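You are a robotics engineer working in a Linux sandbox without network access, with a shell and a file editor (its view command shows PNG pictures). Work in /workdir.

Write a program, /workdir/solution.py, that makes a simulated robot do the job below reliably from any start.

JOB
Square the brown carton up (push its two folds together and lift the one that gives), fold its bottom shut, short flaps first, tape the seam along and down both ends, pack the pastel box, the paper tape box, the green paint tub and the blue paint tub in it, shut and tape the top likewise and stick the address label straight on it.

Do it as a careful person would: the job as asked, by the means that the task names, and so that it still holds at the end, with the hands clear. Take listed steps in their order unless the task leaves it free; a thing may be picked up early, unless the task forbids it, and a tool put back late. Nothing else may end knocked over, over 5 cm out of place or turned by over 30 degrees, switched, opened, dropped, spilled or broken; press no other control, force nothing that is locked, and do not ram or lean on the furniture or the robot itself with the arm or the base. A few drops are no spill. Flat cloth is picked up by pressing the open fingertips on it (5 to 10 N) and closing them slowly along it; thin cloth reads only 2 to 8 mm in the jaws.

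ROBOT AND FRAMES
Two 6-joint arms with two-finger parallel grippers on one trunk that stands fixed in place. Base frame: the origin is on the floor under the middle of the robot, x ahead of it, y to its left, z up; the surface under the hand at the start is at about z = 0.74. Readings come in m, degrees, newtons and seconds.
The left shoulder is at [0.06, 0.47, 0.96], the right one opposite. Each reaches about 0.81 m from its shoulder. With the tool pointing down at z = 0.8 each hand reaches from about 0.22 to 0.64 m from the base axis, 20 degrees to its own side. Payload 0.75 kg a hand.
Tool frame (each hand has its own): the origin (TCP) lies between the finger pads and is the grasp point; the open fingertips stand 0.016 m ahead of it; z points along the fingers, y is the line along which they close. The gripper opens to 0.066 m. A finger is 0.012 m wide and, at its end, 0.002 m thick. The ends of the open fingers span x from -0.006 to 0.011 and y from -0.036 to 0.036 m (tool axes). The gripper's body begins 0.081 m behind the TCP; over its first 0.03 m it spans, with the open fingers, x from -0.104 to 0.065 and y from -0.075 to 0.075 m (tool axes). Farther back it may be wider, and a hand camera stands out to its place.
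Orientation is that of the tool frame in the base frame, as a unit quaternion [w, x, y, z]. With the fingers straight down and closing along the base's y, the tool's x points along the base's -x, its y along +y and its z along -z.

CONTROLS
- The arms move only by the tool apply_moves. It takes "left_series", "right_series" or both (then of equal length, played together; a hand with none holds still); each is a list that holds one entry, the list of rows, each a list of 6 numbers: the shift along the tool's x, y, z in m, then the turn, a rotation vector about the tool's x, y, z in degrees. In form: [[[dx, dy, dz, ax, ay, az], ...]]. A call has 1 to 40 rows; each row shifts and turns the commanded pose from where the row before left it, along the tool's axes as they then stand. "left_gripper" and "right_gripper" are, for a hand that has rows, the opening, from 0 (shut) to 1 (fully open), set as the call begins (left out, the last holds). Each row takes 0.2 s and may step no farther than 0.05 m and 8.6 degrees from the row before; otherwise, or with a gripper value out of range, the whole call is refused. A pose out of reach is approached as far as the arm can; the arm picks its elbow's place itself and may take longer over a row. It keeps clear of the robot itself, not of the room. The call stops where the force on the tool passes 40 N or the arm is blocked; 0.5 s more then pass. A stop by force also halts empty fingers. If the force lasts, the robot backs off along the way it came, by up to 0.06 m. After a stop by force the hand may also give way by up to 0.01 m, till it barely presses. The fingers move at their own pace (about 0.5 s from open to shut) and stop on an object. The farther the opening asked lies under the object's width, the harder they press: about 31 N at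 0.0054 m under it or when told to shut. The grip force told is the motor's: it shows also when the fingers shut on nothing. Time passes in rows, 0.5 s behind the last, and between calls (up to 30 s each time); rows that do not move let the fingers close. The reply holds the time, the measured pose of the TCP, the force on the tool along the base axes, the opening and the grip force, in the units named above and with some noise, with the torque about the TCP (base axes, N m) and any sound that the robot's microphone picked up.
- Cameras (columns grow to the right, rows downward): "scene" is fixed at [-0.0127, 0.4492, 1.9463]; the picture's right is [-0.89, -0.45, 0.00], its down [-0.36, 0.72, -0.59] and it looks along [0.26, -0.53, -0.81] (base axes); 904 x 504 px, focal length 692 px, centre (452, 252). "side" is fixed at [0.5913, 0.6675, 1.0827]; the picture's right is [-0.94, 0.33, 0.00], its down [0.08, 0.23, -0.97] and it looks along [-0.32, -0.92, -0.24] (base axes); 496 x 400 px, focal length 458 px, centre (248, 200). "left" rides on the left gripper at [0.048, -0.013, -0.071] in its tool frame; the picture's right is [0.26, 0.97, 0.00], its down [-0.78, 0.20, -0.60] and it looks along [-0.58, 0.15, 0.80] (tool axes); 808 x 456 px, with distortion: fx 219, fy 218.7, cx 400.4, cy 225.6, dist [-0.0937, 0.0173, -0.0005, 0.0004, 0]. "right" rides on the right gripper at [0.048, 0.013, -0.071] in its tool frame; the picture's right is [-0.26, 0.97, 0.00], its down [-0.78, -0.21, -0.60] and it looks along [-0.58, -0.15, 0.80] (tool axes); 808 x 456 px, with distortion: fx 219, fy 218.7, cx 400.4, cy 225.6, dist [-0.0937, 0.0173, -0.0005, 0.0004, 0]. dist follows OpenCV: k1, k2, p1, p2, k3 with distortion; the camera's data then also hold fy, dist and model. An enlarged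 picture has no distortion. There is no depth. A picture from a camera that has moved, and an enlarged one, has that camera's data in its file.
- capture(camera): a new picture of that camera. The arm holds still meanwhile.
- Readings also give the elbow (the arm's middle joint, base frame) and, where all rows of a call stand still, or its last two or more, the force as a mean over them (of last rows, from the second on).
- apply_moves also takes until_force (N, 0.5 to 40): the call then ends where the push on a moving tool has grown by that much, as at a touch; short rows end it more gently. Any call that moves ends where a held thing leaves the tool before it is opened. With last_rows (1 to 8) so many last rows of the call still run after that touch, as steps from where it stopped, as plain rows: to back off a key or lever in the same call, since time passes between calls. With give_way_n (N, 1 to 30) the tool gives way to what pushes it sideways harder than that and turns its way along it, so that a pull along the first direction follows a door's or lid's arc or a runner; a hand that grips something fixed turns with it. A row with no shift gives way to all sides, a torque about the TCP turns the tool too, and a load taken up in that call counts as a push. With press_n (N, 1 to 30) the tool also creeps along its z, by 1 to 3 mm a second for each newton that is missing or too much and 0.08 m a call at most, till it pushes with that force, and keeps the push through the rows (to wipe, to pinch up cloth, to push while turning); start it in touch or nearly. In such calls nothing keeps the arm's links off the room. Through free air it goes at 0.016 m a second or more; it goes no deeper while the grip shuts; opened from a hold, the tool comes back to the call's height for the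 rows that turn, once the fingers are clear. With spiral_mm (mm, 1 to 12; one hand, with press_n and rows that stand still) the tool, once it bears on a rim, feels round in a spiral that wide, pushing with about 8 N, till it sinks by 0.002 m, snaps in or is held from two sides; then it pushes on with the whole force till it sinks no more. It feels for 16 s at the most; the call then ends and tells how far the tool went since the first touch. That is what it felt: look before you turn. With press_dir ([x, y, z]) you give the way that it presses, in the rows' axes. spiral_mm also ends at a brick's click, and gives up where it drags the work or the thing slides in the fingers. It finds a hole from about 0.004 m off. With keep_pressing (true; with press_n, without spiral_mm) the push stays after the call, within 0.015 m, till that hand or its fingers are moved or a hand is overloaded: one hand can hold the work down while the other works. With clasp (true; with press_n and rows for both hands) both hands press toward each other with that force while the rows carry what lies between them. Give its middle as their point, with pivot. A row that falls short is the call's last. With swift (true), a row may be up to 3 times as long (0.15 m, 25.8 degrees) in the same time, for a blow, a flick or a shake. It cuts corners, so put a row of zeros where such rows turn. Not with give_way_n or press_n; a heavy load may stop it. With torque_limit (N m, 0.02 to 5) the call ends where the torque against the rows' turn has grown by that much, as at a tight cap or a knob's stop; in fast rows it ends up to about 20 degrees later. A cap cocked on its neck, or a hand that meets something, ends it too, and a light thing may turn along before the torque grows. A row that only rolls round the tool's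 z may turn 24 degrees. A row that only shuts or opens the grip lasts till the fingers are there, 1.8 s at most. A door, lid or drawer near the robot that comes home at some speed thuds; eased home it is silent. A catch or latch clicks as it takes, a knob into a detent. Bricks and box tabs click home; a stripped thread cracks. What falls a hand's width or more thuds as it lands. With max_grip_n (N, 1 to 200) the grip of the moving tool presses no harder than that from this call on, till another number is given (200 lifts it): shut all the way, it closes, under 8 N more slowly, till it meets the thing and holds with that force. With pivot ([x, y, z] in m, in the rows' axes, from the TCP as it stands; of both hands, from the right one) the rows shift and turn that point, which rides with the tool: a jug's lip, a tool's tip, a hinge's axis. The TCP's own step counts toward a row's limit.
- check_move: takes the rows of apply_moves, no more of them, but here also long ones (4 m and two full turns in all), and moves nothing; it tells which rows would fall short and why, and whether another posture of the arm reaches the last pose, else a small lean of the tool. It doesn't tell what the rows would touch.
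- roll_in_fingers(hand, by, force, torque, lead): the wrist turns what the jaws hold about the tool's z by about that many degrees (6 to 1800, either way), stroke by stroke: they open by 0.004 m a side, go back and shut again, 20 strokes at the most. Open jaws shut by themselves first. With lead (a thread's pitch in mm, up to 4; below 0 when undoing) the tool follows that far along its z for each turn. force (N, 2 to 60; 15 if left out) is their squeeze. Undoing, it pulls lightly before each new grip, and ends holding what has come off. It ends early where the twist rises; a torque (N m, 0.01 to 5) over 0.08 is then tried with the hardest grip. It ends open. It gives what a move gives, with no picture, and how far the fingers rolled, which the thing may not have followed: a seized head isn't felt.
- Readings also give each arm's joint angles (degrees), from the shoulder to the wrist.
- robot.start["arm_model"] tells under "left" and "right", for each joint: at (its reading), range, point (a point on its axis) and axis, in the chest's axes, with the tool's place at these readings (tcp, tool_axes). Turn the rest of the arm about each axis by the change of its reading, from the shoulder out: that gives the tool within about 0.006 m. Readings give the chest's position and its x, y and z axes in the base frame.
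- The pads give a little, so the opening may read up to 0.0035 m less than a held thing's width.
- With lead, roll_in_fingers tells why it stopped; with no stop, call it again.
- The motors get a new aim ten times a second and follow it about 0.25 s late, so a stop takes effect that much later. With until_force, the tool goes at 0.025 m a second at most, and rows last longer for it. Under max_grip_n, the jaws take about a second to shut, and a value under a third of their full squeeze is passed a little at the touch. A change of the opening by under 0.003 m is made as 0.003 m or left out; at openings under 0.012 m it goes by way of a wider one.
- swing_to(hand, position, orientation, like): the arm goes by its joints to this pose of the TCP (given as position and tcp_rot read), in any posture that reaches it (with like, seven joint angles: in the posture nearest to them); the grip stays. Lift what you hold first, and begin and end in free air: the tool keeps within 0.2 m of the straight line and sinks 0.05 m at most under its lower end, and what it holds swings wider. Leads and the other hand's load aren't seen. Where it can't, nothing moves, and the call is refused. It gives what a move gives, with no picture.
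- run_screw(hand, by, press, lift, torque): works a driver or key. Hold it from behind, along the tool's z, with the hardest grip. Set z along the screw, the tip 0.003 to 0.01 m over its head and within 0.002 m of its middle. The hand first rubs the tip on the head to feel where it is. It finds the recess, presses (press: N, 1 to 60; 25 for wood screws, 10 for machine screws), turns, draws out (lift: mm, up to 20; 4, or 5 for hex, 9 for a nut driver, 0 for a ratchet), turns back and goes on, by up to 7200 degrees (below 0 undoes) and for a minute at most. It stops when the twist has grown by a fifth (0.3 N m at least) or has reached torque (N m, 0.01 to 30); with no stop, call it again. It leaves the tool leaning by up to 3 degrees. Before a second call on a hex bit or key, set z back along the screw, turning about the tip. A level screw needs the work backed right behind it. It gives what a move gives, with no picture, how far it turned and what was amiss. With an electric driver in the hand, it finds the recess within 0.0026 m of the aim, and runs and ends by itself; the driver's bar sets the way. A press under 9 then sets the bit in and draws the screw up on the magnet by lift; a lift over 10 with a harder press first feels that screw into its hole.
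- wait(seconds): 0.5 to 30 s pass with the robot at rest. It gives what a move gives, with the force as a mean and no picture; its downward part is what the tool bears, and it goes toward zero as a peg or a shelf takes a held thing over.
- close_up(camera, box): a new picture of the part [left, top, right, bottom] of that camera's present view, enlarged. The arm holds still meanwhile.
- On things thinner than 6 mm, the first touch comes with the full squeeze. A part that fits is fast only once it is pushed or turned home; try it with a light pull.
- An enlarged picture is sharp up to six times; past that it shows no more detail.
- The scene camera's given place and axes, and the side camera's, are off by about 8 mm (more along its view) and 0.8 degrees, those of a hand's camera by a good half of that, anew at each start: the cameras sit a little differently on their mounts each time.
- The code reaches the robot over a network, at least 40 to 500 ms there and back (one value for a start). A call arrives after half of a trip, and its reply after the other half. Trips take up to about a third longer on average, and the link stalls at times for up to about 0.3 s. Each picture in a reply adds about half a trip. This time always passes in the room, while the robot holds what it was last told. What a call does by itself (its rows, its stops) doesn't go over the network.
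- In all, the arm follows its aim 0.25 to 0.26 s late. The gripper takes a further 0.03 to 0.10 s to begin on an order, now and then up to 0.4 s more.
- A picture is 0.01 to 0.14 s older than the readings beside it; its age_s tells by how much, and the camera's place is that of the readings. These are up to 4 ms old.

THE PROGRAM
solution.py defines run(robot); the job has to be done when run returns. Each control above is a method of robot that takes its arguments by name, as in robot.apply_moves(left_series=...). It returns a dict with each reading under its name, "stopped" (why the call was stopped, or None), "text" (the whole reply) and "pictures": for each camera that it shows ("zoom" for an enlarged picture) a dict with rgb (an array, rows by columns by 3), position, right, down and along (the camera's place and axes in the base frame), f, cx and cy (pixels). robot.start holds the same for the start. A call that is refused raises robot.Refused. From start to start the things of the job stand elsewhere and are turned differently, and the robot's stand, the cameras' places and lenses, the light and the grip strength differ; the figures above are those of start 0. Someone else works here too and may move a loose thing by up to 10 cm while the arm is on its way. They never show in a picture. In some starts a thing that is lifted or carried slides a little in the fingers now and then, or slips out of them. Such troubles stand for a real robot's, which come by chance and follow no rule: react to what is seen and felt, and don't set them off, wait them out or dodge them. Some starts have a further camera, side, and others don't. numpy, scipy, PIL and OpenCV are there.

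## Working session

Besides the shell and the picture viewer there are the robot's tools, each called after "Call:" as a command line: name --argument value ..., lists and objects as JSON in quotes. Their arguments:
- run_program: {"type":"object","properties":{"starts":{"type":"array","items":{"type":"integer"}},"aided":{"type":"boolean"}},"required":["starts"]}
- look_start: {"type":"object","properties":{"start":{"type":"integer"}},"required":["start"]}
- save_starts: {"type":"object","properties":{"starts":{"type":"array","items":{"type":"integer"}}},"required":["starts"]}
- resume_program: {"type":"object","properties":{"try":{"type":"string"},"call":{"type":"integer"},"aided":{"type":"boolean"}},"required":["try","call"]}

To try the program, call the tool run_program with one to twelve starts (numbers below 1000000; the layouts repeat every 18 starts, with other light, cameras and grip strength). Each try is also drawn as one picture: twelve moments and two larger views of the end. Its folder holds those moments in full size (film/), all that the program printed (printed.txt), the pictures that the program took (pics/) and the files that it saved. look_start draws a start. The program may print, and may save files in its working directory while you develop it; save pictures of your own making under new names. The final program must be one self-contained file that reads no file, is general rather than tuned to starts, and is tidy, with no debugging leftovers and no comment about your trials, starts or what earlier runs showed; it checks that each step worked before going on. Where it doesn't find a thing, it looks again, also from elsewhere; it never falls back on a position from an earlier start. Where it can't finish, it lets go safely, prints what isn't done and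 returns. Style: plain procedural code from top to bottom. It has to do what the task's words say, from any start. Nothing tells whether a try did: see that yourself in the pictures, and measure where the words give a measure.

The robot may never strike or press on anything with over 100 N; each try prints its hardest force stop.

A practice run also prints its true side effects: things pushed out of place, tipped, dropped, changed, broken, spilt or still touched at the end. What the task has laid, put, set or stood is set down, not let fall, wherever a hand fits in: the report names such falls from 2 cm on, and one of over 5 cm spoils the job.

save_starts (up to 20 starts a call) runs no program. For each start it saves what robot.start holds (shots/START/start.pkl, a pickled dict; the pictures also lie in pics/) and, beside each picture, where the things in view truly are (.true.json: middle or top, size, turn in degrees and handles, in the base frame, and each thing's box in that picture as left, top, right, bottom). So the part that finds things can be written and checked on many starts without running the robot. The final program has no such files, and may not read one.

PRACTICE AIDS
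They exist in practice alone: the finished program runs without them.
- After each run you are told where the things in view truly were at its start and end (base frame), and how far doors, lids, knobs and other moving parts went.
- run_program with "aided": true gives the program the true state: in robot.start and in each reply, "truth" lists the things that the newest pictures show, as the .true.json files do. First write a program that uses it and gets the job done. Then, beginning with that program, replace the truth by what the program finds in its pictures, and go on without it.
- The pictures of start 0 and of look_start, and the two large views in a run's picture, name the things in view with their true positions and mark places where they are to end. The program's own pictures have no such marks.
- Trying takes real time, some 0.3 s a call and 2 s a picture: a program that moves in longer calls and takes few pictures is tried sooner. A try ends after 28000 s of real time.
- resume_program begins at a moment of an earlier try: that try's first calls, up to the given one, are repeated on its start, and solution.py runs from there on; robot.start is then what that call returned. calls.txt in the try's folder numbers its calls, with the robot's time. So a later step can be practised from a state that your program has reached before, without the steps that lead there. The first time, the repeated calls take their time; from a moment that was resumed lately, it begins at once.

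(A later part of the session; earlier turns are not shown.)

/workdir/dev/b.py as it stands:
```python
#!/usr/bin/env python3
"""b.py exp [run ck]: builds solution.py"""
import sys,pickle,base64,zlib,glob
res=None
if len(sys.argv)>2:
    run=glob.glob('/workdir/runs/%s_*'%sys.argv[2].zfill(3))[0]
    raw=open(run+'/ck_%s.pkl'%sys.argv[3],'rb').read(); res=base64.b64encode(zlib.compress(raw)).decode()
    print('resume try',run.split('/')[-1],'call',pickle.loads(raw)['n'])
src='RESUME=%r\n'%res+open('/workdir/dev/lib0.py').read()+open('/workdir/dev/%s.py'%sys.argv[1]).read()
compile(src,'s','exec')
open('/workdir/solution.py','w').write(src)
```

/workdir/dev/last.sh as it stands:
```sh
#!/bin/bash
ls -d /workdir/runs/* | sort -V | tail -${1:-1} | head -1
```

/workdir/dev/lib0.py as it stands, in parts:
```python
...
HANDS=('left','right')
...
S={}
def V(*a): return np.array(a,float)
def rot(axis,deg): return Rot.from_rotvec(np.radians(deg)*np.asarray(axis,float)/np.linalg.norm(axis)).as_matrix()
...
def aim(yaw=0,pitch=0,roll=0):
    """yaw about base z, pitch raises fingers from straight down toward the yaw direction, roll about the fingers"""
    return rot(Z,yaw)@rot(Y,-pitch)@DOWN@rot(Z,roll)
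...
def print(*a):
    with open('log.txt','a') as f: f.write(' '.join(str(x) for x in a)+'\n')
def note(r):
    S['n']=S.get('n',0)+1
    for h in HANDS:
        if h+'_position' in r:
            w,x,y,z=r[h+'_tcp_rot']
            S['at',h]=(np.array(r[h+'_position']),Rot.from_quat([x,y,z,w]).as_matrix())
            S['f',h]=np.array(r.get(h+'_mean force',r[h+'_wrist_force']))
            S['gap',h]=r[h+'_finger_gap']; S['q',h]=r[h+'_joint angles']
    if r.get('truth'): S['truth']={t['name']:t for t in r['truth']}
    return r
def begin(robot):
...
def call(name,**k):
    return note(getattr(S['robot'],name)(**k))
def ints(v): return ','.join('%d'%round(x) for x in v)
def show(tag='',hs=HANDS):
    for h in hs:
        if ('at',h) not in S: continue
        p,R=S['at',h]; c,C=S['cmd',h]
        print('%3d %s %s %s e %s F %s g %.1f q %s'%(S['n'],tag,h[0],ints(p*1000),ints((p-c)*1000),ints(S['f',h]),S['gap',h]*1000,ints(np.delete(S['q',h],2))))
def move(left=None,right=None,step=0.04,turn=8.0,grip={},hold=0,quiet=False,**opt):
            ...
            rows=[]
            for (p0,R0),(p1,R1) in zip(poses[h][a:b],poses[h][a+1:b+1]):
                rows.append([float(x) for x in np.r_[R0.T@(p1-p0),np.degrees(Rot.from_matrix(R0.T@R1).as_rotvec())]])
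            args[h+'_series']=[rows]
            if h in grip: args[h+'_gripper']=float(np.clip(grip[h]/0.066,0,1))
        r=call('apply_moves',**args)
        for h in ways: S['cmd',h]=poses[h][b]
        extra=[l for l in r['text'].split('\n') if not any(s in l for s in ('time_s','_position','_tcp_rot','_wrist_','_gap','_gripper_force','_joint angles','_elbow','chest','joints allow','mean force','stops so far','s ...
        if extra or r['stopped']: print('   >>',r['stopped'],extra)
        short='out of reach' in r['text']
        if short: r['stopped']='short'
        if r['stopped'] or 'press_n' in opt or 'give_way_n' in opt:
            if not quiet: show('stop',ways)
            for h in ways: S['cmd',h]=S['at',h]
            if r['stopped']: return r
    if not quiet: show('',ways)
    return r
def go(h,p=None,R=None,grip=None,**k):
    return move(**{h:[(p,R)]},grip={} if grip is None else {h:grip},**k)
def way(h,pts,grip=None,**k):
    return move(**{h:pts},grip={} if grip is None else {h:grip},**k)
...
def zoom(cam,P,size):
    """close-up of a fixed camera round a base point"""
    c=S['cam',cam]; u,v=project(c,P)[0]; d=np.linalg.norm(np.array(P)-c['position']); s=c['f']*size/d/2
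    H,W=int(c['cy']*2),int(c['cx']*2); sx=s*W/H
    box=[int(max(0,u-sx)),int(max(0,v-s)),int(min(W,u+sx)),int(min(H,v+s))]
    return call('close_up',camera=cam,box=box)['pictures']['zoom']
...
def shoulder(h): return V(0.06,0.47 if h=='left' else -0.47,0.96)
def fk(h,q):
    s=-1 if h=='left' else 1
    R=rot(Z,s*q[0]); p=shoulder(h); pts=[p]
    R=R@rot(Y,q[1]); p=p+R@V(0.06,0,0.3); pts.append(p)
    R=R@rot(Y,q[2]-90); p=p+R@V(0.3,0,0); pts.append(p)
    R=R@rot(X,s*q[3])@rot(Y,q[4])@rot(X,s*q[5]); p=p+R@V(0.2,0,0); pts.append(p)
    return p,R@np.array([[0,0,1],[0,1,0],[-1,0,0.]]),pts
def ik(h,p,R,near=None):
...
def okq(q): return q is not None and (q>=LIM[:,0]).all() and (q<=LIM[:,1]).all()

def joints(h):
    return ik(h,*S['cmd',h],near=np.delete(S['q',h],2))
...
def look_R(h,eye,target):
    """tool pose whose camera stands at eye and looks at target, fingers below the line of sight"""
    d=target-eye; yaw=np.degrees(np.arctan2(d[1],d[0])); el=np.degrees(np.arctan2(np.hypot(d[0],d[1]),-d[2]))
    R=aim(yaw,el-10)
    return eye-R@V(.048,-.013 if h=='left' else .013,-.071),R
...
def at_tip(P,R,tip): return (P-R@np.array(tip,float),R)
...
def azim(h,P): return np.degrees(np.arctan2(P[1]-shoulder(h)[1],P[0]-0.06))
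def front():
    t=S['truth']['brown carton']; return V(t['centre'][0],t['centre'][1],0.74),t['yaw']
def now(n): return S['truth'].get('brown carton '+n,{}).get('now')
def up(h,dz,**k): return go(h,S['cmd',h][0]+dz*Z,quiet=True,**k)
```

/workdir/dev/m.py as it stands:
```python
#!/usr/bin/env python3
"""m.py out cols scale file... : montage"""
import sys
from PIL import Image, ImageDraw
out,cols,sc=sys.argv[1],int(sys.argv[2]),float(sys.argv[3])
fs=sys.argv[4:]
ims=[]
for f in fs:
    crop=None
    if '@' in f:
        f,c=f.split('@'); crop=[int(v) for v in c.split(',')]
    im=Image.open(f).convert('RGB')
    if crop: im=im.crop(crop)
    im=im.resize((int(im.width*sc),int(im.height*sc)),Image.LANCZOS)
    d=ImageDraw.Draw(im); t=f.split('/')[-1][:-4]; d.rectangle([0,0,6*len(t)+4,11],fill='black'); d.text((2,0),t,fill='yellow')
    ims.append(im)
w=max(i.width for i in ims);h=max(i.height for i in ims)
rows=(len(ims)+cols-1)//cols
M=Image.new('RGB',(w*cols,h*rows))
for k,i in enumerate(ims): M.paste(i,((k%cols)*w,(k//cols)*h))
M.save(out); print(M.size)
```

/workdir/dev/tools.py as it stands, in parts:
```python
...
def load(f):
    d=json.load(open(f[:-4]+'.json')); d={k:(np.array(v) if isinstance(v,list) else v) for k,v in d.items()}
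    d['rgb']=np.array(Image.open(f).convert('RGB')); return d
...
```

Call:
run_program --starts '[7]' --aided true

```text
start 7: the program ran to its end; ended at 187 s after 94 calls; force stops 25, the hardest at 60 N; side effects: kit paint blue is still touched; kit pastels is still touched; picture: runs/018_start7/film.png
truly, at the start (base frame, m): brown carton middle [0.351, -0.136, 0.742], turned -66.0 degrees; pastel box middle [0.305, 0.077, 0.75], turned -4.0 degrees; brown carton inside top [0.311, -0.154, 0.813], turned -66.0 degrees; paper tape box middle [0.4, 0.196, 0.755], turned -26.0 degrees; green paint tub middle [0.51, -0.047, 0.76], turned -75.0 degrees; blue paint tub middle [0.429, 0.042, 0.76], turned 22.0 degrees; address label middle [0.535, 0.093, 0.815], turned -66.0 degrees; brown carton back wall middle [0.407, -0.264, 0.751], turned to 178.0 degrees (shut 90.0, open 0.0); brown carton back top flap middle [0.486, -0.23, 0.751], turned to 0.0 degrees (shut 90.0, open 0.0); brown carton back bottom flap middle [0.328, -0.299, 0.751], turned to 0.0 degrees (shut 90.0, open 0.0); brown carton front top flap middle [0.431, -0.102, 0.742], turned to 0.0 degrees (shut 90.0, open 0.0); brown carton left wall middle [0.339, -0.108, 0.748], turned to 2.0 degrees (shut 90.0, open 0.0); brown carton front bottom flap middle [0.272, -0.17, 0.742], turned to 0.0 degrees (shut 90.0, open 0.0); brown carton left top flap middle [0.415, -0.076, 0.748], turned to 0.0 degrees (shut 90.0, open 0.0); blue tape gun middle [0.437, -0.494, 0.769], turned 4.0 degrees; brown carton left bottom flap middle [0.264, -0.141, 0.748], turned to 0.0 degrees (shut 90.0, open 0.0)
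truly, at the end (base frame, m): brown carton middle [0.329, -0.093, 0.742], turned -88.0 degrees; pastel box middle [0.066, 0.208, 0.843], turned -91.0 degrees; brown carton inside top [0.285, -0.095, 0.813], turned -88.0 degrees; paper tape box middle [0.4, 0.196, 0.755], turned -26.0 degrees; green paint tub middle [0.51, -0.047, 0.76], turned -75.0 degrees; blue paint tub middle [0.068, 0.115, 0.853], turned -19.0 degrees; address label middle [0.535, 0.093, 0.815], turned -66.0 degrees; brown carton left wall middle [0.328, -0.063, 0.748], turned to 2.0 degrees (shut 90.0, open 0.0); brown carton left bottom flap middle [0.246, -0.066, 0.748], turned to 0.0 degrees (shut 90.0, open 0.0); brown carton right wall middle [0.335, -0.264, 0.744], turned to 2.0 degrees (shut 90.0, open 0.0); brown carton left top flap middle [0.41, -0.061, 0.748], turned to 0.0 degrees (shut 90.0, open 0.0); brown carton right bottom flap middle [0.253, -0.266, 0.744], turned to 0.0 degrees (shut 90.0, open 0.0); brown carton front bottom flap middle [0.243, -0.097, 0.742], turned to 0.0 degrees (shut 90.0, open 0.0); brown carton back wall middle [0.334, -0.233, 0.751], turned to 178.0 degrees (shut 90.0, open 0.0); brown carton right top flap middle [0.417, -0.261, 0.744], turned to 0.0 degrees (shut 90.0, open 0.0); brown carton front top flap middle [0.415, -0.09, 0.742], turned to 0.1 degrees (shut 90.0, open 0.0)
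truly, parts that move: brown carton back wall turns from 90 (shut) to 0 (open) degrees: 178 at the start, 178 to 178 on the way, 178 at the end; brown carton back top flap turns from 90 (shut) to 0 (open) degrees: 0 at the start, 0 to 0 on the way, 0 at the end; brown carton back bottom flap turns from 90 (shut) to 0 (open) degrees: 0 at the start, 0 to 0 on the way, 0 at the end; brown carton front top flap turns from 90 (shut) to 0 (open) degrees: 0 at the start, 0 to 0.1 on the way, 0.1 at the end; brown carton left wall turns from 90 (shut) to 0 (open) degrees: 2 at the start, 2 to 2 on the way, 2 at the end; brown carton front bottom flap turns from 90 (shut) to 0 (open) degrees: 0 at the start, 0 to 0 on the way, 0 at the end; brown carton left top flap turns from 90 (shut) to 0 (open) degrees: 0 at the start, 0 to 0 on the way, 0 at the end; brown carton left bottom flap turns from 90 (shut) to 0 (open) degrees: 0 at the start, 0 to 0 on the way, 0 at the end
```

```bash
cd /workdir; cat $(dev/last.sh)/log.txt | cut -c1-200
```

```text
  3  l 306,74,763 e 1,-4,8 F 1,-3,5 g 66.1 q 58,39,91,0,49,54
  4  l 306,74,763 e 1,-3,8 F 0,0,6 g 51.7 q 58,39,91,0,49,54
   >> None ["left hand out of reach, approached as far as the arm can: row 6 (row 6: the arm would meet the robot's body; short by 0.005 m and 0.0 degrees)"]
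  7 stop l 62,197,856 e 2,-3,10 F -3,-1,11 g 51.7 q 90,-2,135,-1,46,1
 12  l 427,42,759 e -2,0,-3 F 2,-2,5 g 65.7 q 49,48,75,0,42,0
 13  l 428,43,758 e -1,1,-4 F 0,0,5 g 41.4 q 49,48,75,0,42,0
   >> None ["left hand out of reach, approached as far as the arm can: row 6 (row 6: the arm would meet the robot's body; short by 0.004 m and 0.0 degrees)"]
 16 stop l 62,111,855 e 2,1,2 F 1,-1,6 g 41.4 q 90,6,127,0,32,0
      C parked front [0.351, -0.136, 0.742] yaw -66 tilt 0 | in [0.311, -0.154, 0.813]
      T pastel box {'centre': [0.066, 0.208, 0.843], 'size': [0.09, 0.052, 0.02], 'yaw': -91.0, 'tilt': 0, 'foot_top_z': [0.833, 0.853]}
      T blue paint tub {'centre': [0.068, 0.115, 0.853], 'size': [0.044, 0.044, 0.041], 'yaw': -19.0, 'tilt': 0, 'foot_top_z': [0.833, 0.874]}
 23  r 391,-216,768 e 4,2,16 F -3,-4,23 g 66.1 q 38,31,105,0,42,14
      C pressed front [0.352, -0.136, 0.745] yaw -66 tilt 2 | in [0.312, -0.155, 0.816] | lw 2.0
 24  r 339,-214,769 e 19,6,17 F 17,5,18 g 66.1 q 43,25,117,-1,34,43
      C dragged front [0.325, -0.125, 0.745] yaw -84 tilt 2 | in [0.28, -0.132, 0.817] | lw 2.0
      C free front [0.317, -0.128, 0.742] yaw -85 tilt 0 | in [0.272, -0.132, 0.814] | lw 2.0
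MARK a 26
 30  l 290,-11,747 e -3,0,3 F -7,15,17 g 0.0 q 58,42,104,96,17,-28
   >> stopped in row 12 (right hand): the force on the tool passed its limit at 43 N (the readings are from after the stop); the commanded pose is now the measured one []
lam 40 -90 rl 5 0.03 F 0,2,3 lw 2.0 tilt 0 yaw -87.0
   >> stopped in row 10 (right hand): the force on the tool passed its limit at 47 N (the readings are from after the stop); the commanded pose is now the measured one []
lam 40 -90 rl 12 0.03 F -1,0,-1 lw 2.0 tilt 0 yaw -86.0
   >> stopped in row 7 (right hand): the force on the tool passed its limit at 49 N (the readings are from after the stop); the commanded pose is now the measured one []
lam 40 -90 rl 5 0.022 F -2,1,3 lw 2.0 tilt 0 yaw -87.0
   >> stopped in row 8 (right hand): the force on the tool passed its limit at 47 N (the readings are from after the stop); the commanded pose is now the measured one []
lam 40 -90 rl 5 0.014 F 8,3,0 lw 2.0 tilt 0 yaw -87.0
 41  l 298,-9,753 e 5,3,10 F -5,9,8 g 0.0 q 57,41,103,94,18,-36
   >> stopped in row 7 (right hand): the force on the tool passed its limit at 48 N (the readings are from after the stop); the commanded pose is now the measured one []
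lam 40 -80 rl 5 0.03 F -4,8,10 lw 2.0 tilt 0 yaw -87.0
   >> stopped in row 7 (right hand): the force on the tool passed its limit at 60 N (the readings are from after the stop); the commanded pose is now the measured one []
lam 40 -80 rl 12 0.03 F -5,-16,22 lw 2.0 tilt 0 yaw -87.0
   >> stopped in row 6 (right hand): the force on the tool passed its limit at 50 N (the readings are from after the stop); the commanded pose is now the measured one []
lam 40 -80 rl 5 0.022 F -2,-2,8 lw 2.0 tilt 0 yaw -87.0
   >> stopped in row 8 (right hand): the force on the tool passed its limit at 42 N (the readings are from after the stop); the commanded pose is now the measured one []
lam 40 -80 rl 5 0.014 F 2,1,1 lw 2.0 tilt 0 yaw -87.0
 52  l 304,-7,761 e 11,5,17 F -4,9,6 g 0.0 q 56,40,104,93,18,-45
   >> stopped in row 8 (right hand): the force on the tool passed its limit at 48 N (the readings are from after the stop); the commanded pose is now the measured one []
lam 40 -70 rl 5 0.03 F -4,1,4 lw 2.0 tilt 0 yaw -87.0
   >> stopped in row 7 (right hand): the force on the tool passed its limit at 54 N (the readings are from after the stop); the commanded pose is now the measured one []
lam 40 -70 rl 12 0.03 F -2,-2,2 lw 2.0 tilt 0 yaw -87.0
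   >> stopped in row 6 (right hand): the force on the tool passed its limit at 45 N (the readings are from after the stop); the commanded pose is now the measured one []
lam 40 -70 rl 5 0.022 F 2,-1,10 lw 2.0 tilt 0 yaw -87.0
   >> stopped in row 8 (right hand): the force on the tool passed its limit at 47 N (the readings are from after the stop); the commanded pose is now the measured one []
lam 40 -70 rl 5 0.014 F 1,1,-3 lw 2.0 tilt 0 yaw -88.0
 63  l 303,-7,768 e 9,5,24 F -4,8,7 g 0.0 q 56,39,104,93,18,-55
   >> stopped in row 7 (right hand): the force on the tool passed its limit at 47 N (the readings are from after the stop); the commanded pose is now the measured one []
lam 40 -60 rl 5 0.03 F -2,-1,4 lw 2.0 tilt 0 yaw -88.0
   >> stopped in row 6 (right hand): the force on the tool passed its limit at 51 N (the readings are from after the stop); the commanded pose is now the measured one []
lam 40 -60 rl 12 0.03 F -2,-1,4 lw 2.0 tilt 0 yaw -88.0
   >> stopped in row 7 (right hand): the force on the tool passed its limit at 46 N (the readings are from after the stop); the commanded pose is now the measured one []
lam 40 -60 rl 5 0.022 F -4,6,6 lw 2.0 tilt 0 yaw -88.0
   >> stopped in row 7 (right hand): the force on the tool passed its limit at 50 N (the readings are from after the stop); the commanded pose is now the measured one []
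lam 40 -60 rl 5 0.014 F -2,-1,2 lw 2.0 tilt 0 yaw -88.0
 74  l 304,-7,774 e 10,5,29 F -4,9,7 g 0.0 q 57,38,101,62,18,-13
   >> stopped in row 7 (right hand): the force on the tool passed its limit at 48 N (the readings are from after the stop); the commanded pose is now the measured one []
lam 34 -70 rl 5 0.03 F -1,0,1 lw 2.0 tilt 0 yaw -88.0
   >> stopped in row 6 (right hand): the force on the tool passed its limit at 54 N (the readings are from after the stop); the commanded pose is now the measured one []
lam 34 -70 rl 12 0.03 F -2,-1,3 lw 2.0 tilt 0 yaw -88.0
   >> stopped in row 7 (right hand): the force on the tool passed its limit at 47 N (the readings are from after the stop); the commanded pose is now the measured one []
lam 34 -70 rl 5 0.022 F -2,4,3 lw 2.0 tilt 0 yaw -88.0
   >> stopped in row 7 (right hand): the force on the tool passed its limit at 49 N (the readings are from after the stop); the commanded pose is now the measured one []
lam 34 -70 rl 5 0.014 F -1,-1,1 lw 2.0 tilt 0 yaw -88.0
 85  l 304,-8,780 e 11,5,35 F -2,4,6 g 0.0 q 57,37,101,62,18,-28
   >> stopped in row 7 (right hand): the force on the tool passed its limit at 50 N (the readings are from after the stop); the commanded pose is now the measured one []
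lam 34 -55 rl 5 0.03 F 0,0,-1 lw 2.0 tilt 0 yaw -88.0
   >> stopped in row 6 (right hand): the force on the tool passed its limit at 54 N (the readings are from after the stop); the commanded pose is now the measured one []
lam 34 -55 rl 12 0.03 F -3,-1,8 lw 2.0 tilt 0 yaw -88.0
   >> stopped in row 7 (right hand): the force on the tool passed its limit at 46 N (the readings are from after the stop); the commanded pose is now the measured one []
   >> stopped in row 7 (right hand): the force on the tool passed its limit at 46 N (the readings are from after the stop); the commanded pose is now the measured one []
lam 34 -55 rl 5 0.022 F -1,0,3 lw 2.0 tilt 0 yaw -88.0
   >> stopped in row 7 (right hand): the force on the tool passed its limit at 48 N (the readings are from after the stop); the commanded pose is now the measured one []
lam 34 -55 rl 5 0.014 F 1,0,6 lw 2.0 tilt 0 yaw -88.0
```

```bash
cd /workdir
python3 - <<'E'
s=open('dev/lib0.py').read()
s=s.replace("""            for h in ways: S['cmd',h]=S['at',h]
            if r['stopped']: return r""","""            if 'now the measured one' in r['text'] and len(ways)<2 and not short:
                o=[h for h in HANDS if h not in ways][0]
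                if o+'_position' not in r: call('wait',seconds=0.5)
                S['cmd',o]=S['at',o]
            for h in ways: S['cmd',h]=S['at',h]
            if r['stopped']: return r""")
s=s.replace("if extra or r['stopped']: print('   >>',r['stopped'],extra)","if extra or r['stopped']: print('   >>',(r['stopped'] or '')[:90],[e[:200] for e in extra])")
s+='''
def jump(h,p,R,near=None):
    q=ik(h,p,R,joints(h) if near is None else near); x,y,z,w=Rot.from_matrix(R).as_quat()
    t0=S.get('t',0)
    r=call('swing_to',hand=h,position=[float(a) for a in p],orientation=[float(w),float(x),float(y),float(z)],like=[float(a) for a in np.insert(q,2,0)])
    S['cmd',h]=(np.array(p,float),R)
    if r['stopped']: print('   >> jump',r['stopped'])
    return r
'''
s=s.replace("    if r.get('truth')","    S['t']=r.get('time_s',S.get('t',0))\n    if r.get('truth')")
open('dev/lib0.py','w').write(s)
E
cat > dev/e7.py <<'E'
def run(robot):
    begin(robot)
    c,yaw=front(); u=rot(Z,yaw)@X; v=np.cross(Z,u); c=c-0.015*v
    Lf=c-0.101*u; Rf=c+0.241*u; T=(0.002,0,0.015); P=Lf-0.008*u
    RR=aim(yaw+180,5,90)
    go('right',grip=0,max_grip_n=200,quiet=True); go('left',grip=0,max_grip_n=200,quiet=True)
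    for lam,ro in ((40,-90),(40,-80),(40,-70),(34,-70),(34,-90)):
        RL=aim(yaw,lam,ro); t=S['t']
        jump('left',*at_tip(P+0.04*Z,RL,T)); show('%.1fs'%(S['t']-t),['left'])
        go('left',*at_tip(P-0.008*Z,RL,T),step=0.008,hold=1)
        for rl,f in ((5,20),(12,20),(5,12)):
            RR=aim(yaw+180,rl,90)
            jump('right',*at_tip(Rf+0.025*u+0.04*Z,RR,T))
            way('right',[at_tip(Rf+0.02*u-0.003*Z,RR,T),at_tip(Rf-0.008*u-0.003*Z,RR,T)],step=0.008,quiet=True)
            p=S['cmd','right'][0]
            r=way('right',[(p,None)]*5+[(p+0.025*Z,None)],step=0.005,press_n=f,press_dir=[float(a) for a in RR.T@-u],quiet=True)
            if lam==40 and ro==-90 and rl==5 and f==20: print(r['text'])
            t=S['truth']; print('lam',lam,ro,'rl',rl,f,'F',ints(S['f','right']),ints(S['at','right'][0]*1000),'lw',now('left wall'),'tilt',t['brown carton']['tilt'],t['brown carton']['centre'])
            way('right',[at_tip(Rf+0.03*u+0.03*Z,RR,T)],step=0.01,quiet=True)
            if now('left wall')>2.5:
                go('right',*at_tip(Rf-0.05*u+0.1*Z,RR,T),quiet=True); go('right',*at_tip(Rf-0.05*u+0.002*Z,RR,T),step=0.01,quiet=True); up('right',0.08); print('   flat',now('left wall'))
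        up('left',0.04)
E
python3 dev/b.py e7 18 a
```

```text
resume try 018_start7 call 26
```

Call:
resume_program --try "018_start7" --call 26 --aided true

```text
start 7: the program ran to its end; ended at 183 s after 77 calls; force stops 15, the hardest at 59 N; side effects: kit paint blue is still touched; kit pastels is still touched; picture: runs/019_start7/film.png
truly, at the start (base frame, m): brown carton middle [0.351, -0.136, 0.742], turned -66.0 degrees; pastel box middle [0.305, 0.077, 0.75], turned -4.0 degrees; brown carton inside top [0.311, -0.154, 0.813], turned -66.0 degrees; paper tape box middle [0.4, 0.196, 0.755], turned -26.0 degrees; green paint tub middle [0.51, -0.047, 0.76], turned -75.0 degrees; blue paint tub middle [0.429, 0.042, 0.76], turned 22.0 degrees; address label middle [0.535, 0.093, 0.815], turned -66.0 degrees; brown carton back wall middle [0.407, -0.264, 0.751], turned to 178.0 degrees (shut 90.0, open 0.0); brown carton back top flap middle [0.486, -0.23, 0.751], turned to 0.0 degrees (shut 90.0, open 0.0); brown carton back bottom flap middle [0.328, -0.299, 0.751], turned to 0.0 degrees (shut 90.0, open 0.0); brown carton front top flap middle [0.431, -0.102, 0.742], turned to 0.0 degrees (shut 90.0, open 0.0); brown carton left wall middle [0.339, -0.108, 0.748], turned to 2.0 degrees (shut 90.0, open 0.0); brown carton front bottom flap middle [0.272, -0.17, 0.742], turned to 0.0 degrees (shut 90.0, open 0.0); brown carton left top flap middle [0.415, -0.076, 0.748], turned to 0.0 degrees (shut 90.0, open 0.0); blue tape gun middle [0.437, -0.494, 0.769], turned 4.0 degrees; brown carton left bottom flap middle [0.264, -0.141, 0.748], turned to 0.0 degrees (shut 90.0, open 0.0)
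truly, at the end (base frame, m): brown carton middle [0.33, -0.113, 0.742], turned -87.0 degrees; pastel box middle [0.066, 0.208, 0.843], turned -91.0 degrees; brown carton inside top [0.285, -0.116, 0.813], turned -87.0 degrees; paper tape box middle [0.4, 0.196, 0.755], turned -26.0 degrees; green paint tub middle [0.51, -0.047, 0.76], turned -75.0 degrees; blue paint tub middle [0.068, 0.115, 0.853], turned -19.0 degrees; address label middle [0.535, 0.093, 0.815], turned -66.0 degrees; brown carton left wall middle [0.328, -0.083, 0.748], turned to 2.0 degrees (shut 90.0, open 0.0); brown carton left bottom flap middle [0.245, -0.088, 0.748], turned to 0.3 degrees (shut 90.0, open 0.0); brown carton right wall middle [0.34, -0.283, 0.744], turned to 2.0 degrees (shut 90.0, open 0.0); brown carton right bottom flap middle [0.258, -0.288, 0.744], turned to -0.0 degrees (shut 90.0, open 0.0); brown carton front bottom flap middle [0.243, -0.119, 0.742], turned to 0.0 degrees (shut 90.0, open 0.0); brown carton left top flap middle [0.41, -0.078, 0.748], turned to 0.3 degrees (shut 90.0, open 0.0); brown carton back wall middle [0.338, -0.253, 0.751], turned to 178.0 degrees (shut 90.0, open 0.0); brown carton back bottom flap middle [0.252, -0.258, 0.75], turned to 0.5 degrees (shut 90.0, open 0.0); brown carton front top flap middle [0.416, -0.108, 0.742], turned to 0.1 degrees (shut 90.0, open 0.0)
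truly, parts that move: brown carton back wall turns from 90 (shut) to 0 (open) degrees: 178 at the start, 171.4 to 178 on the way, 178 at the end; brown carton back top flap turns from 90 (shut) to 0 (open) degrees: 0 at the start, 0 to 0.5 on the way, 0.3 at the end; brown carton back bottom flap turns from 90 (shut) to 0 (open) degrees: 0 at the start, 0 to 0.5 on the way, 0.5 at the end; brown carton front top flap turns from 90 (shut) to 0 (open) degrees: 0 at the start, 0 to 0.2 on the way, 0.1 at the end; brown carton left wall turns from 90 (shut) to 0 (open) degrees: 2 at the start, 2 to 8.6 on the way, 2 at the end; brown carton front bottom flap turns from 90 (shut) to 0 (open) degrees: 0 at the start, 0 to 0.2 on the way, 0 at the end; brown carton left top flap turns from 90 (shut) to 0 (open) degrees: 0 at the start, 0 to 0.3 on the way, 0.3 at the end; brown carton left bottom flap turns from 90 (shut) to 0 (open) degrees: 0 at the start, 0 to 0.3 on the way, 0.3 at the end
```

```bash
cd /workdir; cat $(dev/last.sh)/log.txt | cut -c1-260
```

```text
 29 2.3s l 291,-6,786 e -2,5,-5 F -5,8,6 g 0.0 q 58,35,105,77,18,-8
 30  l 293,-9,747 e -1,2,3 F -8,18,19 g 0.0 q 58,42,104,95,18,-27
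   >> stopped in row 10 (right hand): the force on the tool passed its limit at 52 N (the readin []
time_s: 63.8
left_position: [0.2984, -0.007, 0.7466]
left_tcp_rot: [0.017, -0.045, 0.938, -0.344]
left_wrist_force: [0.4, 6.3, 7.0]
left_wrist_torque: [0.15, 0.02, 0.12]
left_finger_gap: 0.0
left_gripper_force: 25.3
left_joint angles: [57.1, 41.6, 0.0, 103.5, 96.3, 17.5, -28.2]
left_elbow: [0.1919, 0.266, 1.145]
right_position: [0.3183, -0.3607, 0.7703]
right_tcp_rot: [-0.016, -0.028, 0.999, 0.028]
right_wrist_force: [-1.7, -22.4, -9.7]
right_wrist_torque: [0.08, -0.47, -0.21]
right_finger_gap: 0.0
right_gripper_force: 0.1
right_joint angles: [20.3, 15.7, 0.0, 135.6, 7.5, 29.7, 10.3]
right_elbow: [0.19, -0.422, 1.233]
right joints allow a turn about the tool's z of: [160.0, -180.0]
chest position: [-0.0001, 0.0001, 0.9599]
chest axes: [[1.0, 0.0, 0.0002], [0.0, 1.0, 0.0], [-0.0002, 0.0, 1.0]]
stops so far: 1, the hardest at 52 N
lam 40 -90 rl 5 20 F -2,-22,-10 318,-361,770 lw 2.0 tilt 2 [0.317, -0.117, 0.746]
   >> stopped in row 10 (right hand): the force on the tool passed its limit at 54 N (the readin []
lam 40 -90 rl 12 20 F -3,-21,-10 322,-360,772 lw 2.0 tilt 3 [0.323, -0.115, 0.746]
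   >> stopped in row 10 (right hand): the force on the tool passed its limit at 50 N (the readin []
lam 40 -90 rl 5 12 F -4,-15,-9 318,-361,772 lw 2.0 tilt 2 [0.322, -0.115, 0.746]
 44 0.9s l 290,-4,773 e -4,7,-19 F 2,-1,-5 g 0.0 q 58,37,104,76,18,-16
 45  l 292,-9,748 e -2,3,4 F -7,16,20 g 0.0 q 58,41,104,96,17,-37
   >> stopped in row 10 (right hand): the force on the tool passed its limit at 49 N (the readin []
lam 40 -80 rl 5 20 F -2,-23,-10 319,-364,771 lw 2.0 tilt 2 [0.322, -0.118, 0.746]
   >> stopped in row 9 (right hand): the force on the tool passed its limit at 56 N (the reading []
lam 40 -80 rl 12 20 F -2,-22,-8 321,-363,772 lw 8.6 tilt 0 [0.325, -0.116, 0.742]
   >> stopped in row 10 (right hand): the force on the tool passed its limit at 52 N (the readin []
lam 40 -80 rl 5 12 F -3,-16,-10 318,-364,772 lw 2.0 tilt 2 [0.326, -0.115, 0.746]
 59 0.8s l 291,-3,774 e -3,8,-18 F -1,2,-3 g 0.0 q 58,37,104,77,18,-27
 60  l 292,-9,749 e -2,2,5 F -8,18,22 g 0.0 q 58,41,104,96,17,-47
   >> stopped in row 10 (right hand): the force on the tool passed its limit at 51 N (the readin []
lam 40 -70 rl 5 20 F -2,-24,-8 318,-367,771 lw 7.4 tilt 0 [0.328, -0.118, 0.742]
   >> stopped in row 9 (right hand): the force on the tool passed its limit at 53 N (the reading []
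lam 40 -70 rl 12 20 F -3,-22,-8 322,-366,773 lw 8.5 tilt 0 [0.331, -0.116, 0.742]
   >> stopped in row 10 (right hand): the force on the tool passed its limit at 52 N (the readin []
lam 40 -70 rl 5 12 F -3,-15,-9 318,-368,773 lw 2.0 tilt 3 [0.331, -0.116, 0.746]
 74 1.4s l 292,-5,776 e -2,8,-17 F -4,5,-2 g 0.0 q 59,37,100,47,20,2
 75  l 293,-12,752 e 0,1,7 F -7,14,19 g 0.0 q 59,41,100,61,17,-12
   >> stopped in row 10 (right hand): the force on the tool passed its limit at 52 N (the readin []
lam 34 -70 rl 5 20 F -2,-23,-9 320,-371,772 lw 2.0 tilt 2 [0.333, -0.118, 0.746]
   >> stopped in row 8 (right hand): the force on the tool passed its limit at 58 N (the reading []
lam 34 -70 rl 12 20 F -3,-22,-9 323,-369,774 lw 2.0 tilt 3 [0.335, -0.116, 0.746]
   >> stopped in row 10 (right hand): the force on the tool passed its limit at 50 N (the readin []
lam 34 -70 rl 5 12 F -3,-15,-10 319,-370,773 lw 2.0 tilt 3 [0.335, -0.116, 0.746]
 89 1.0s l 293,-8,780 e -1,4,-13 F 4,-6,-3 g 0.0 q 59,37,100,47,20,22
 90  l 293,-10,750 e -1,2,5 F -7,17,21 g 0.0 q 59,41,100,61,17,7
   >> stopped in row 10 (right hand): the force on the tool passed its limit at 49 N (the readin []
lam 34 -90 rl 5 20 F -2,-22,-10 320,-370,772 lw 2.0 tilt 2 [0.324, -0.114, 0.746]
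   >> stopped in row 8 (right hand): the force on the tool passed its limit at 59 N (the reading []
lam 34 -90 rl 12 20 F -1,-22,-9 322,-367,776 lw 2.0 tilt 3 [0.329, -0.112, 0.746]
   >> stopped in row 9 (right hand): the force on the tool passed its limit at 50 N (the reading []
lam 34 -90 rl 5 12 F -3,-16,-9 318,-370,774 lw 2.0 tilt 3 [0.329, -0.112, 0.746]
```

```bash
cd /workdir
cat > dev/cal.py <<'E'
def run(robot):
    begin(robot); rng=np.random.default_rng(1); D=[]
    T=S['truth']; c=np.array(T['brown carton']['centre']) if 'brown carton' in T else V(0.38,-0.15,0.74)
    for h in ('right','left'):
        o='left' if h=='right' else 'right'
        jump(o,shoulder(o)+V(0.28,0,0.08),aim(0,10))
        n=0
        while n<22:
            p=V(rng.uniform(0.2,0.45),rng.uniform(-0.4,0.0) if h=='right' else rng.uniform(-0.12,0.2),rng.uniform(0.95,1.05))
            R=aim(azim(h,p)+rng.uniform(-70,70),rng.uniform(-10,60),rng.choice([0,0,90,-90])+rng.uniform(-20,20))
            q=ik(h,p,R,V(0,0,90,0,60,0))
            if not okq(q) or q[2]<55 or abs(q[4])<15 or abs(q[3])>110 or abs(q[5])>150: continue
            s=1 if h=='right' else -1
            e=p+R@V(.048,.013*s,-.071); a=R@V(-.58,-.15*s,.8); d=c-e
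            if a@d/np.linalg.norm(d)<0.8: continue
            try: r=jump(h,p,R,q)
            except robot.Refused as ex: print(ex); continue
            dv=rng.normal(size=3); dv*=0.03/np.linalg.norm(dv)
            r=go(h,p+dv,step=0.01,hold=3,quiet=True)
            pic=call('capture',camera=h)
            D.append(dict(h=h,cmd=S['cmd',h],dv=dv,r={k:v for k,v in r.items() if k not in('pictures','truth')},pic={k:v for k,v in pic['pictures'][h].items() if k!='rgb'},truth=pic['truth']))
            n+=1
    pickle.dump(D,open('cal.pkl','wb'))
    for h,o,s in (('left','right',1),):
        jump('left',V(0.35,0.1,1.1),aim(-90,90,0)); go('left',grip=0,hold=3)
        P=V(0.35,0.13,1.1)
        for ro in (0,-90):
            jump('left',V(0.35,0.0,1.05),aim(-90,90,ro))
            p,R=look_R('right',V(0.2,-0.05,1.05)+V(0,0,0.0),V(0.35,0.03,1.05))
            zoom('scene',V(0.35,0.04,1.05),0.2); zoom('side',V(0.35,0.04,1.05),0.2)
        jump('left',V(0.35,0.0,1.0),aim(-20,0,0)); zoom('side',V(0.35,0.0,1.04),0.16)
        jump('left',V(0.35,0.0,1.0),aim(-110,0,0)); zoom('side',V(0.35,0.0,1.04),0.16)
E
python3 dev/b.py cal
```

```text
(no output)
```

Call:
run_program --starts '[7,4]' --aided true

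```text
start 7: the program ran to its end; ended at 181 s after 146 calls; force stops 0; side effects: none; picture: runs/020_start7/film.png
truly, at the start (base frame, m): brown carton middle [0.351, -0.136, 0.742], turned -66.0 degrees; pastel box middle [0.305, 0.077, 0.75], turned -4.0 degrees; brown carton inside top [0.311, -0.154, 0.813], turned -66.0 degrees; paper tape box middle [0.4, 0.196, 0.755], turned -26.0 degrees; green paint tub middle [0.51, -0.047, 0.76], turned -75.0 degrees; blue paint tub middle [0.429, 0.042, 0.76], turned 22.0 degrees; address label middle [0.535, 0.093, 0.815], turned -66.0 degrees; brown carton back wall middle [0.407, -0.264, 0.751], turned to 178.0 degrees (shut 90.0, open 0.0); brown carton back top flap middle [0.486, -0.23, 0.751], turned to 0.0 degrees (shut 90.0, open 0.0); brown carton back bottom flap middle [0.328, -0.299, 0.751], turned to 0.0 degrees (shut 90.0, open 0.0); brown carton front top flap middle [0.431, -0.102, 0.742], turned to 0.0 degrees (shut 90.0, open 0.0); brown carton left wall middle [0.339, -0.108, 0.748], turned to 2.0 degrees (shut 90.0, open 0.0); brown carton front bottom flap middle [0.272, -0.17, 0.742], turned to 0.0 degrees (shut 90.0, open 0.0); brown carton left top flap middle [0.415, -0.076, 0.748], turned to 0.0 degrees (shut 90.0, open 0.0); blue tape gun middle [0.437, -0.494, 0.769], turned 4.0 degrees; brown carton left bottom flap middle [0.264, -0.141, 0.748], turned to 0.0 degrees (shut 90.0, open 0.0)
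truly, at the end (base frame, m): brown carton middle [0.351, -0.136, 0.742], turned -66.0 degrees; pastel box middle [0.305, 0.077, 0.75], turned -4.0 degrees; brown carton inside top [0.311, -0.154, 0.813], turned -66.0 degrees; paper tape box middle [0.4, 0.196, 0.755], turned -26.0 degrees; green paint tub middle [0.51, -0.047, 0.76], turned -75.0 degrees; blue paint tub middle [0.429, 0.042, 0.76], turned 22.0 degrees; address label middle [0.535, 0.093, 0.815], turned -66.0 degrees; brown carton left top flap middle [0.415, -0.076, 0.748], turned to 0.0 degrees (shut 90.0, open 0.0); brown carton left wall middle [0.339, -0.108, 0.748], turned to 2.0 degrees (shut 90.0, open 0.0); brown carton front top flap middle [0.431, -0.102, 0.742], turned to 0.0 degrees (shut 90.0, open 0.0); blue tape gun middle [0.437, -0.494, 0.769], turned 4.0 degrees; brown carton left bottom flap middle [0.264, -0.141, 0.748], turned to 0.0 degrees (shut 90.0, open 0.0); brown carton front bottom flap middle [0.272, -0.17, 0.742], turned to 0.0 degrees (shut 90.0, open 0.0); label feeder middle [0.57, 0.109, 0.777], turned -66.0 degrees; brown carton back bottom flap middle [0.328, -0.299, 0.751], turned to 0.0 degrees (shut 90.0, open 0.0); brown carton back wall middle [0.407, -0.264, 0.751], turned to 178.0 degrees (shut 90.0, open 0.0)
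truly, parts that move: brown carton back wall turns from 90 (shut) to 0 (open) degrees: 178 at the start, 178 to 178 on the way, 178 at the end; brown carton back top flap turns from 90 (shut) to 0 (open) degrees: 0 at the start, 0 to 0 on the way, 0 at the end; brown carton back bottom flap turns from 90 (shut) to 0 (open) degrees: 0 at the start, 0 to 0 on the way, 0 at the end; brown carton front top flap turns from 90 (shut) to 0 (open) degrees: 0 at the start, 0 to 0 on the way, 0 at the end; brown carton left wall turns from 90 (shut) to 0 (open) degrees: 2 at the start, 2 to 2 on the way, 2 at the end; brown carton front bottom flap turns from 90 (shut) to 0 (open) degrees: 0 at the start, 0 to 0 on the way, 0 at the end; brown carton left top flap turns from 90 (shut) to 0 (open) degrees: 0 at the start, 0 to 0 on the way, 0 at the end; brown carton left bottom flap turns from 90 (shut) to 0 (open) degrees: 0 at the start, 0 to 0 on the way, 0 at the end

start 4: the program ran to its end; ended at 190 s after 146 calls; force stops 0; side effects: none; picture: runs/020_start4/film.png
truly, at the start (base frame, m): brown carton middle [0.387, -0.195, 0.742], turned -90.0 degrees; pastel box middle [0.363, 0.002, 0.75], turned 70.0 degrees; brown carton inside top [0.342, -0.195, 0.813], turned -90.0 degrees; paper tape box middle [0.394, 0.113, 0.755], turned -175.0 degrees; green paint tub middle [0.282, -0.015, 0.76], turned -80.0 degrees; blue paint tub middle [0.274, 0.162, 0.76], turned 40.0 degrees; address label middle [0.52, 0.045, 0.815], turned -90.0 degrees; brown carton back top flap middle [0.473, -0.335, 0.751], turned to 0.0 degrees (shut 90.0, open 0.0); brown carton back wall middle [0.387, -0.335, 0.751], turned to 178.0 degrees (shut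 90.0, open 0.0); green brush pen cap middle [0.267, 0.24, 0.768], turned -90.0 degrees; brown carton back bottom flap middle [0.301, -0.335, 0.751], turned to 0.0 degrees (shut 90.0, open 0.0); brown carton front top flap middle [0.473, -0.195, 0.742], turned to 0.0 degrees (shut 90.0, open 0.0); blue tape gun middle [0.406, -0.571, 0.769], turned 10.0 degrees; brown carton left top flap middle [0.469, -0.165, 0.748], turned to 0.0 degrees (shut 90.0, open 0.0); orange brush pen cap middle [0.267, 0.28, 0.768], turned -90.0 degrees; pillar knob middle [0.472, 0.25, 0.765], turned -90.0 degrees
truly, at the end (base frame, m): brown carton middle [0.387, -0.195, 0.742], turned -90.0 degrees; pastel box middle [0.363, 0.002, 0.75], turned 70.0 degrees; brown carton inside top [0.342, -0.195, 0.813], turned -90.0 degrees; paper tape box middle [0.394, 0.113, 0.755], turned -175.0 degrees; green paint tub middle [0.282, -0.015, 0.76], turned -80.0 degrees; blue paint tub middle [0.274, 0.162, 0.76], turned 40.0 degrees; address label middle [0.52, 0.045, 0.815], turned -90.0 degrees; blue tape gun middle [0.406, -0.571, 0.769], turned 10.0 degrees; brown carton left wall middle [0.387, -0.165, 0.748], turned to 2.0 degrees (shut 90.0, open 0.0); brown carton left bottom flap middle [0.305, -0.165, 0.748], turned to 0.0 degrees (shut 90.0, open 0.0); label feeder middle [0.558, 0.045, 0.777], turned -90.0 degrees; brown carton right bottom flap middle [0.305, -0.365, 0.744], turned to -0.0 degrees (shut 90.0, open 0.0); brown carton back bottom flap middle [0.301, -0.335, 0.751], turned to 0.0 degrees (shut 90.0, open 0.0); brown carton back wall middle [0.387, -0.335, 0.751], turned to 178.0 degrees (shut 90.0, open 0.0); brown carton left top flap middle [0.469, -0.165,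 0.748], turned to 0.0 degrees (shut 90.0, open 0.0); brown carton front bottom flap middle [0.301, -0.195, 0.742], turned to 0.0 degrees (shut 90.0, open 0.0)
truly, parts that move: brown carton back top flap turns from 90 (shut) to 0 (open) degrees: 0 at the start, 0 to 0 on the way, 0 at the end; brown carton back wall turns from 90 (shut) to 0 (open) degrees: 178 at the start, 178 to 178 on the way, 178 at the end; brown carton back bottom flap turns from 90 (shut) to 0 (open) degrees: 0 at the start, 0 to 0 on the way, 0 at the end; brown carton front top flap turns from 90 (shut) to 0 (open) degrees: 0 at the start, 0 to 0 on the way, 0 at the end; brown carton left top flap turns from 90 (shut) to 0 (open) degrees: 0 at the start, 0 to 0 on the way, 0 at the end; brown carton left wall turns from 90 (shut) to 0 (open) degrees: 2 at the start, 2 to 2 on the way, 2 at the end; brown carton front bottom flap turns from 90 (shut) to 0 (open) degrees: 0 at the start, 0 to 0 on the way, 0 at the end; brown carton left bottom flap turns from 90 (shut) to 0 (open) degrees: 0 at the start, 0 to 0 on the way, 0 at the end
```

```bash
cd /workdir; cat dev/kin.py; cat > dev/calfit.py <<'E'
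import sys,pickle; sys.path.insert(0,'/workdir/dev')
from kin import *
from scipy.optimize import least_squares
def jac(h,q):
    p,R,_=fk(h,q); J=np.zeros((6,6))
    for i in range(6):
        d=np.zeros(6); d[i]=0.01; p2,R2,_=fk(h,q+d)
        J[:3,i]=(p2-p)/np.radians(0.01); J[3:,i]=Rot.from_matrix(R2@R.T).as_rotvec()/np.radians(0.01)
    return J
def pose(r,h):
    w,x,y,z=r[h+'_tcp_rot']; return np.array(r[h+'_position']),Rot.from_quat([x,y,z,w]).as_matrix()
def corners(t):
    s=np.array(t['size'])/2; R=rot(Z,t['yaw'])
    return np.array([np.array(t['centre'])+R@(s*[a,b,c]) for a in(-1,1) for b in(-1,1) for c in(-1,1)])
if __name__=='__main__':
  D=pickle.load(open('/workdir/runs/020_start7/cal.pkl','rb'))
  print(D[0]['pic']); print([(t['name'],t.get('size'),t['box']) for t in D[0]['truth']])
  for h in HANDS:
    A=[];B=[]
    for d in D:
        if d['h']!=h: continue
        r=d['r']; q=np.delete(r[h+'_joint angles'],2); p,R=pose(r,h); qm=ik(h,p,R,q); qc=ik(h,*d['cmd'],q)
        tau=jac(h,qm).T@np.r_[r[h+'_mean force'],r[h+'_wrist_torque']]
        A.append(np.radians(qm-qc));B.append(tau)
    A=np.array(A);B=np.array(B)
    for i in range(6):
        k=np.polyfit(A[:,i],B[:,i],1); print(h,i,'K %.1f off %.2f res %.2f'%(k[0],k[1],np.std(B[:,i]-np.polyval(k,A[:,i]))),'dq deg',np.round(np.degrees(np.percentile(A[:,i],[0,25,50,75,100])),2),'tau',np.round(np.percentile(B[:,i],[0,50,100]),2))
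E
python3 dev/calfit.py; ls runs/020_start7/pics | grep zoom.png
```

```text
import sys; sys.path.insert(0,'/workdir/dev')
from lib0 import *
from builtins import print
{'position': array([ 0.3555, -0.3184,  1.0762]), 'right': array([-0.8551,  0.4257, -0.2958]), 'down': array([0.2054, 0.8022, 0.5607]), 'along': array([ 0.4759,  0.4187, -0.7734]), 'f': 219.0, 'cx': 400.4, 'cy': 225.6, 'fy': 218.7, 'dist': array([-0.0937,  0.0173, -0.0005,  0.0004,  0.    ]), 'model': 'radial', 'age_s': 0.022}
165_zoom.png
166_zoom.png
168_zoom.png
169_zoom.png
171_zoom.png
174_zoom.pngTraceback (most recent call last):
  File "/workdir/dev/calfit.py", line 17, in <module>
    print(D[0]['pic']); print([(t['name'],t.get('size'),t['box']) for t in D[0]['truth']])
                                                        ~^^^^^^^
KeyError: 'box'
```

```bash
cd /workdir; sed -i "s/print(D\[0\]\['pic'\]); print.*/print([t for t in D[0]['truth'] if t['name'] in('brown carton','blue tape gun')])/" dev/calfit.py; python3 dev/calfit.py; ls runs/020_start7/pics | head -20; python3 dev/m.py pics/t.png 3 0.7 runs/020_start7/pics/{165,166,168,169,171,174}_zoom.png
```

```text
[{'name': 'brown carton', 'centre': [0.351, -0.136, 0.742], 'size': [0.2, 0.101, 0.004], 'yaw': -66.0, 'tilt': 0, 'foot_top_z': [0.74, 0.743]}]
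left 0 K 95.3 off -0.14 res 0.84 dq deg [-0.29 -0.15 -0.09  0.11  0.38] tau [-1.76 -0.19  1.33]
left 1 K 22.9 off -0.07 res 1.14 dq deg [-0.15  0.26  0.5   1.98  2.2 ] tau [-2.04  0.32  3.08]
left 2 K 490.5 off -3.25 res 1.79 dq deg [-0.1   0.13  0.28  0.68  1.02] tau [-4.34 -0.41  4.75]
left 3 K 34.7 off -0.04 res 0.32 dq deg [-0.48 -0.18 -0.05  0.11  0.51] tau [-1.09 -0.07  0.62]
left 4 K -36.0 off 0.02 res 2.10 dq deg [-0.48 -0.17  0.04  0.17  0.7 ] tau [-3.24 -0.1   3.37]
left 5 K 3.8 off 0.01 res 0.03 dq deg [-0.7  -0.26  0.05  0.2   0.33] tau [-0.07  0.01  0.07]
right 0 K 101.4 off 0.03 res 0.55 dq deg [-0.36 -0.14 -0.06  0.15  0.36] tau [-1.12 -0.09  1.81]
right 1 K -20.2 off 1.02 res 1.28 dq deg [-0.28  0.11  0.91  1.58  2.31] tau [-1.55  0.73  2.78]
right 2 K 425.7 off -2.67 res 1.59 dq deg [-0.35 -0.06  0.59  0.87  1.31] tau [-5.54  2.19  6.01]
right 3 K 15.3 off -0.07 res 0.40 dq deg [-0.39 -0.27 -0.09 -0.    0.27] tau [-1.32 -0.11  0.69]
right 4 K -156.9 off -0.04 res 2.41 dq deg [-0.68 -0.23 -0.09  0.2   0.41] tau [-3.81 -0.16  3.67]
right 5 K 1.5 off -0.01 res 0.03 dq deg [-0.41 -0.15 -0.01  0.2   0.57] tau [-0.1  -0.01  0.06]
000_left.json
000_left.png
000_right.json
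000_right.png
000_scene.json
000_scene.png
000_side.json
000_side.png
005_right.json
005_right.png
008_right.json
008_right.png
012_right.json
012_right.png
016_right.json
016_right.png
019_right.json
019_right.png
023_right.json
023_right.png
(1896, 704)
```

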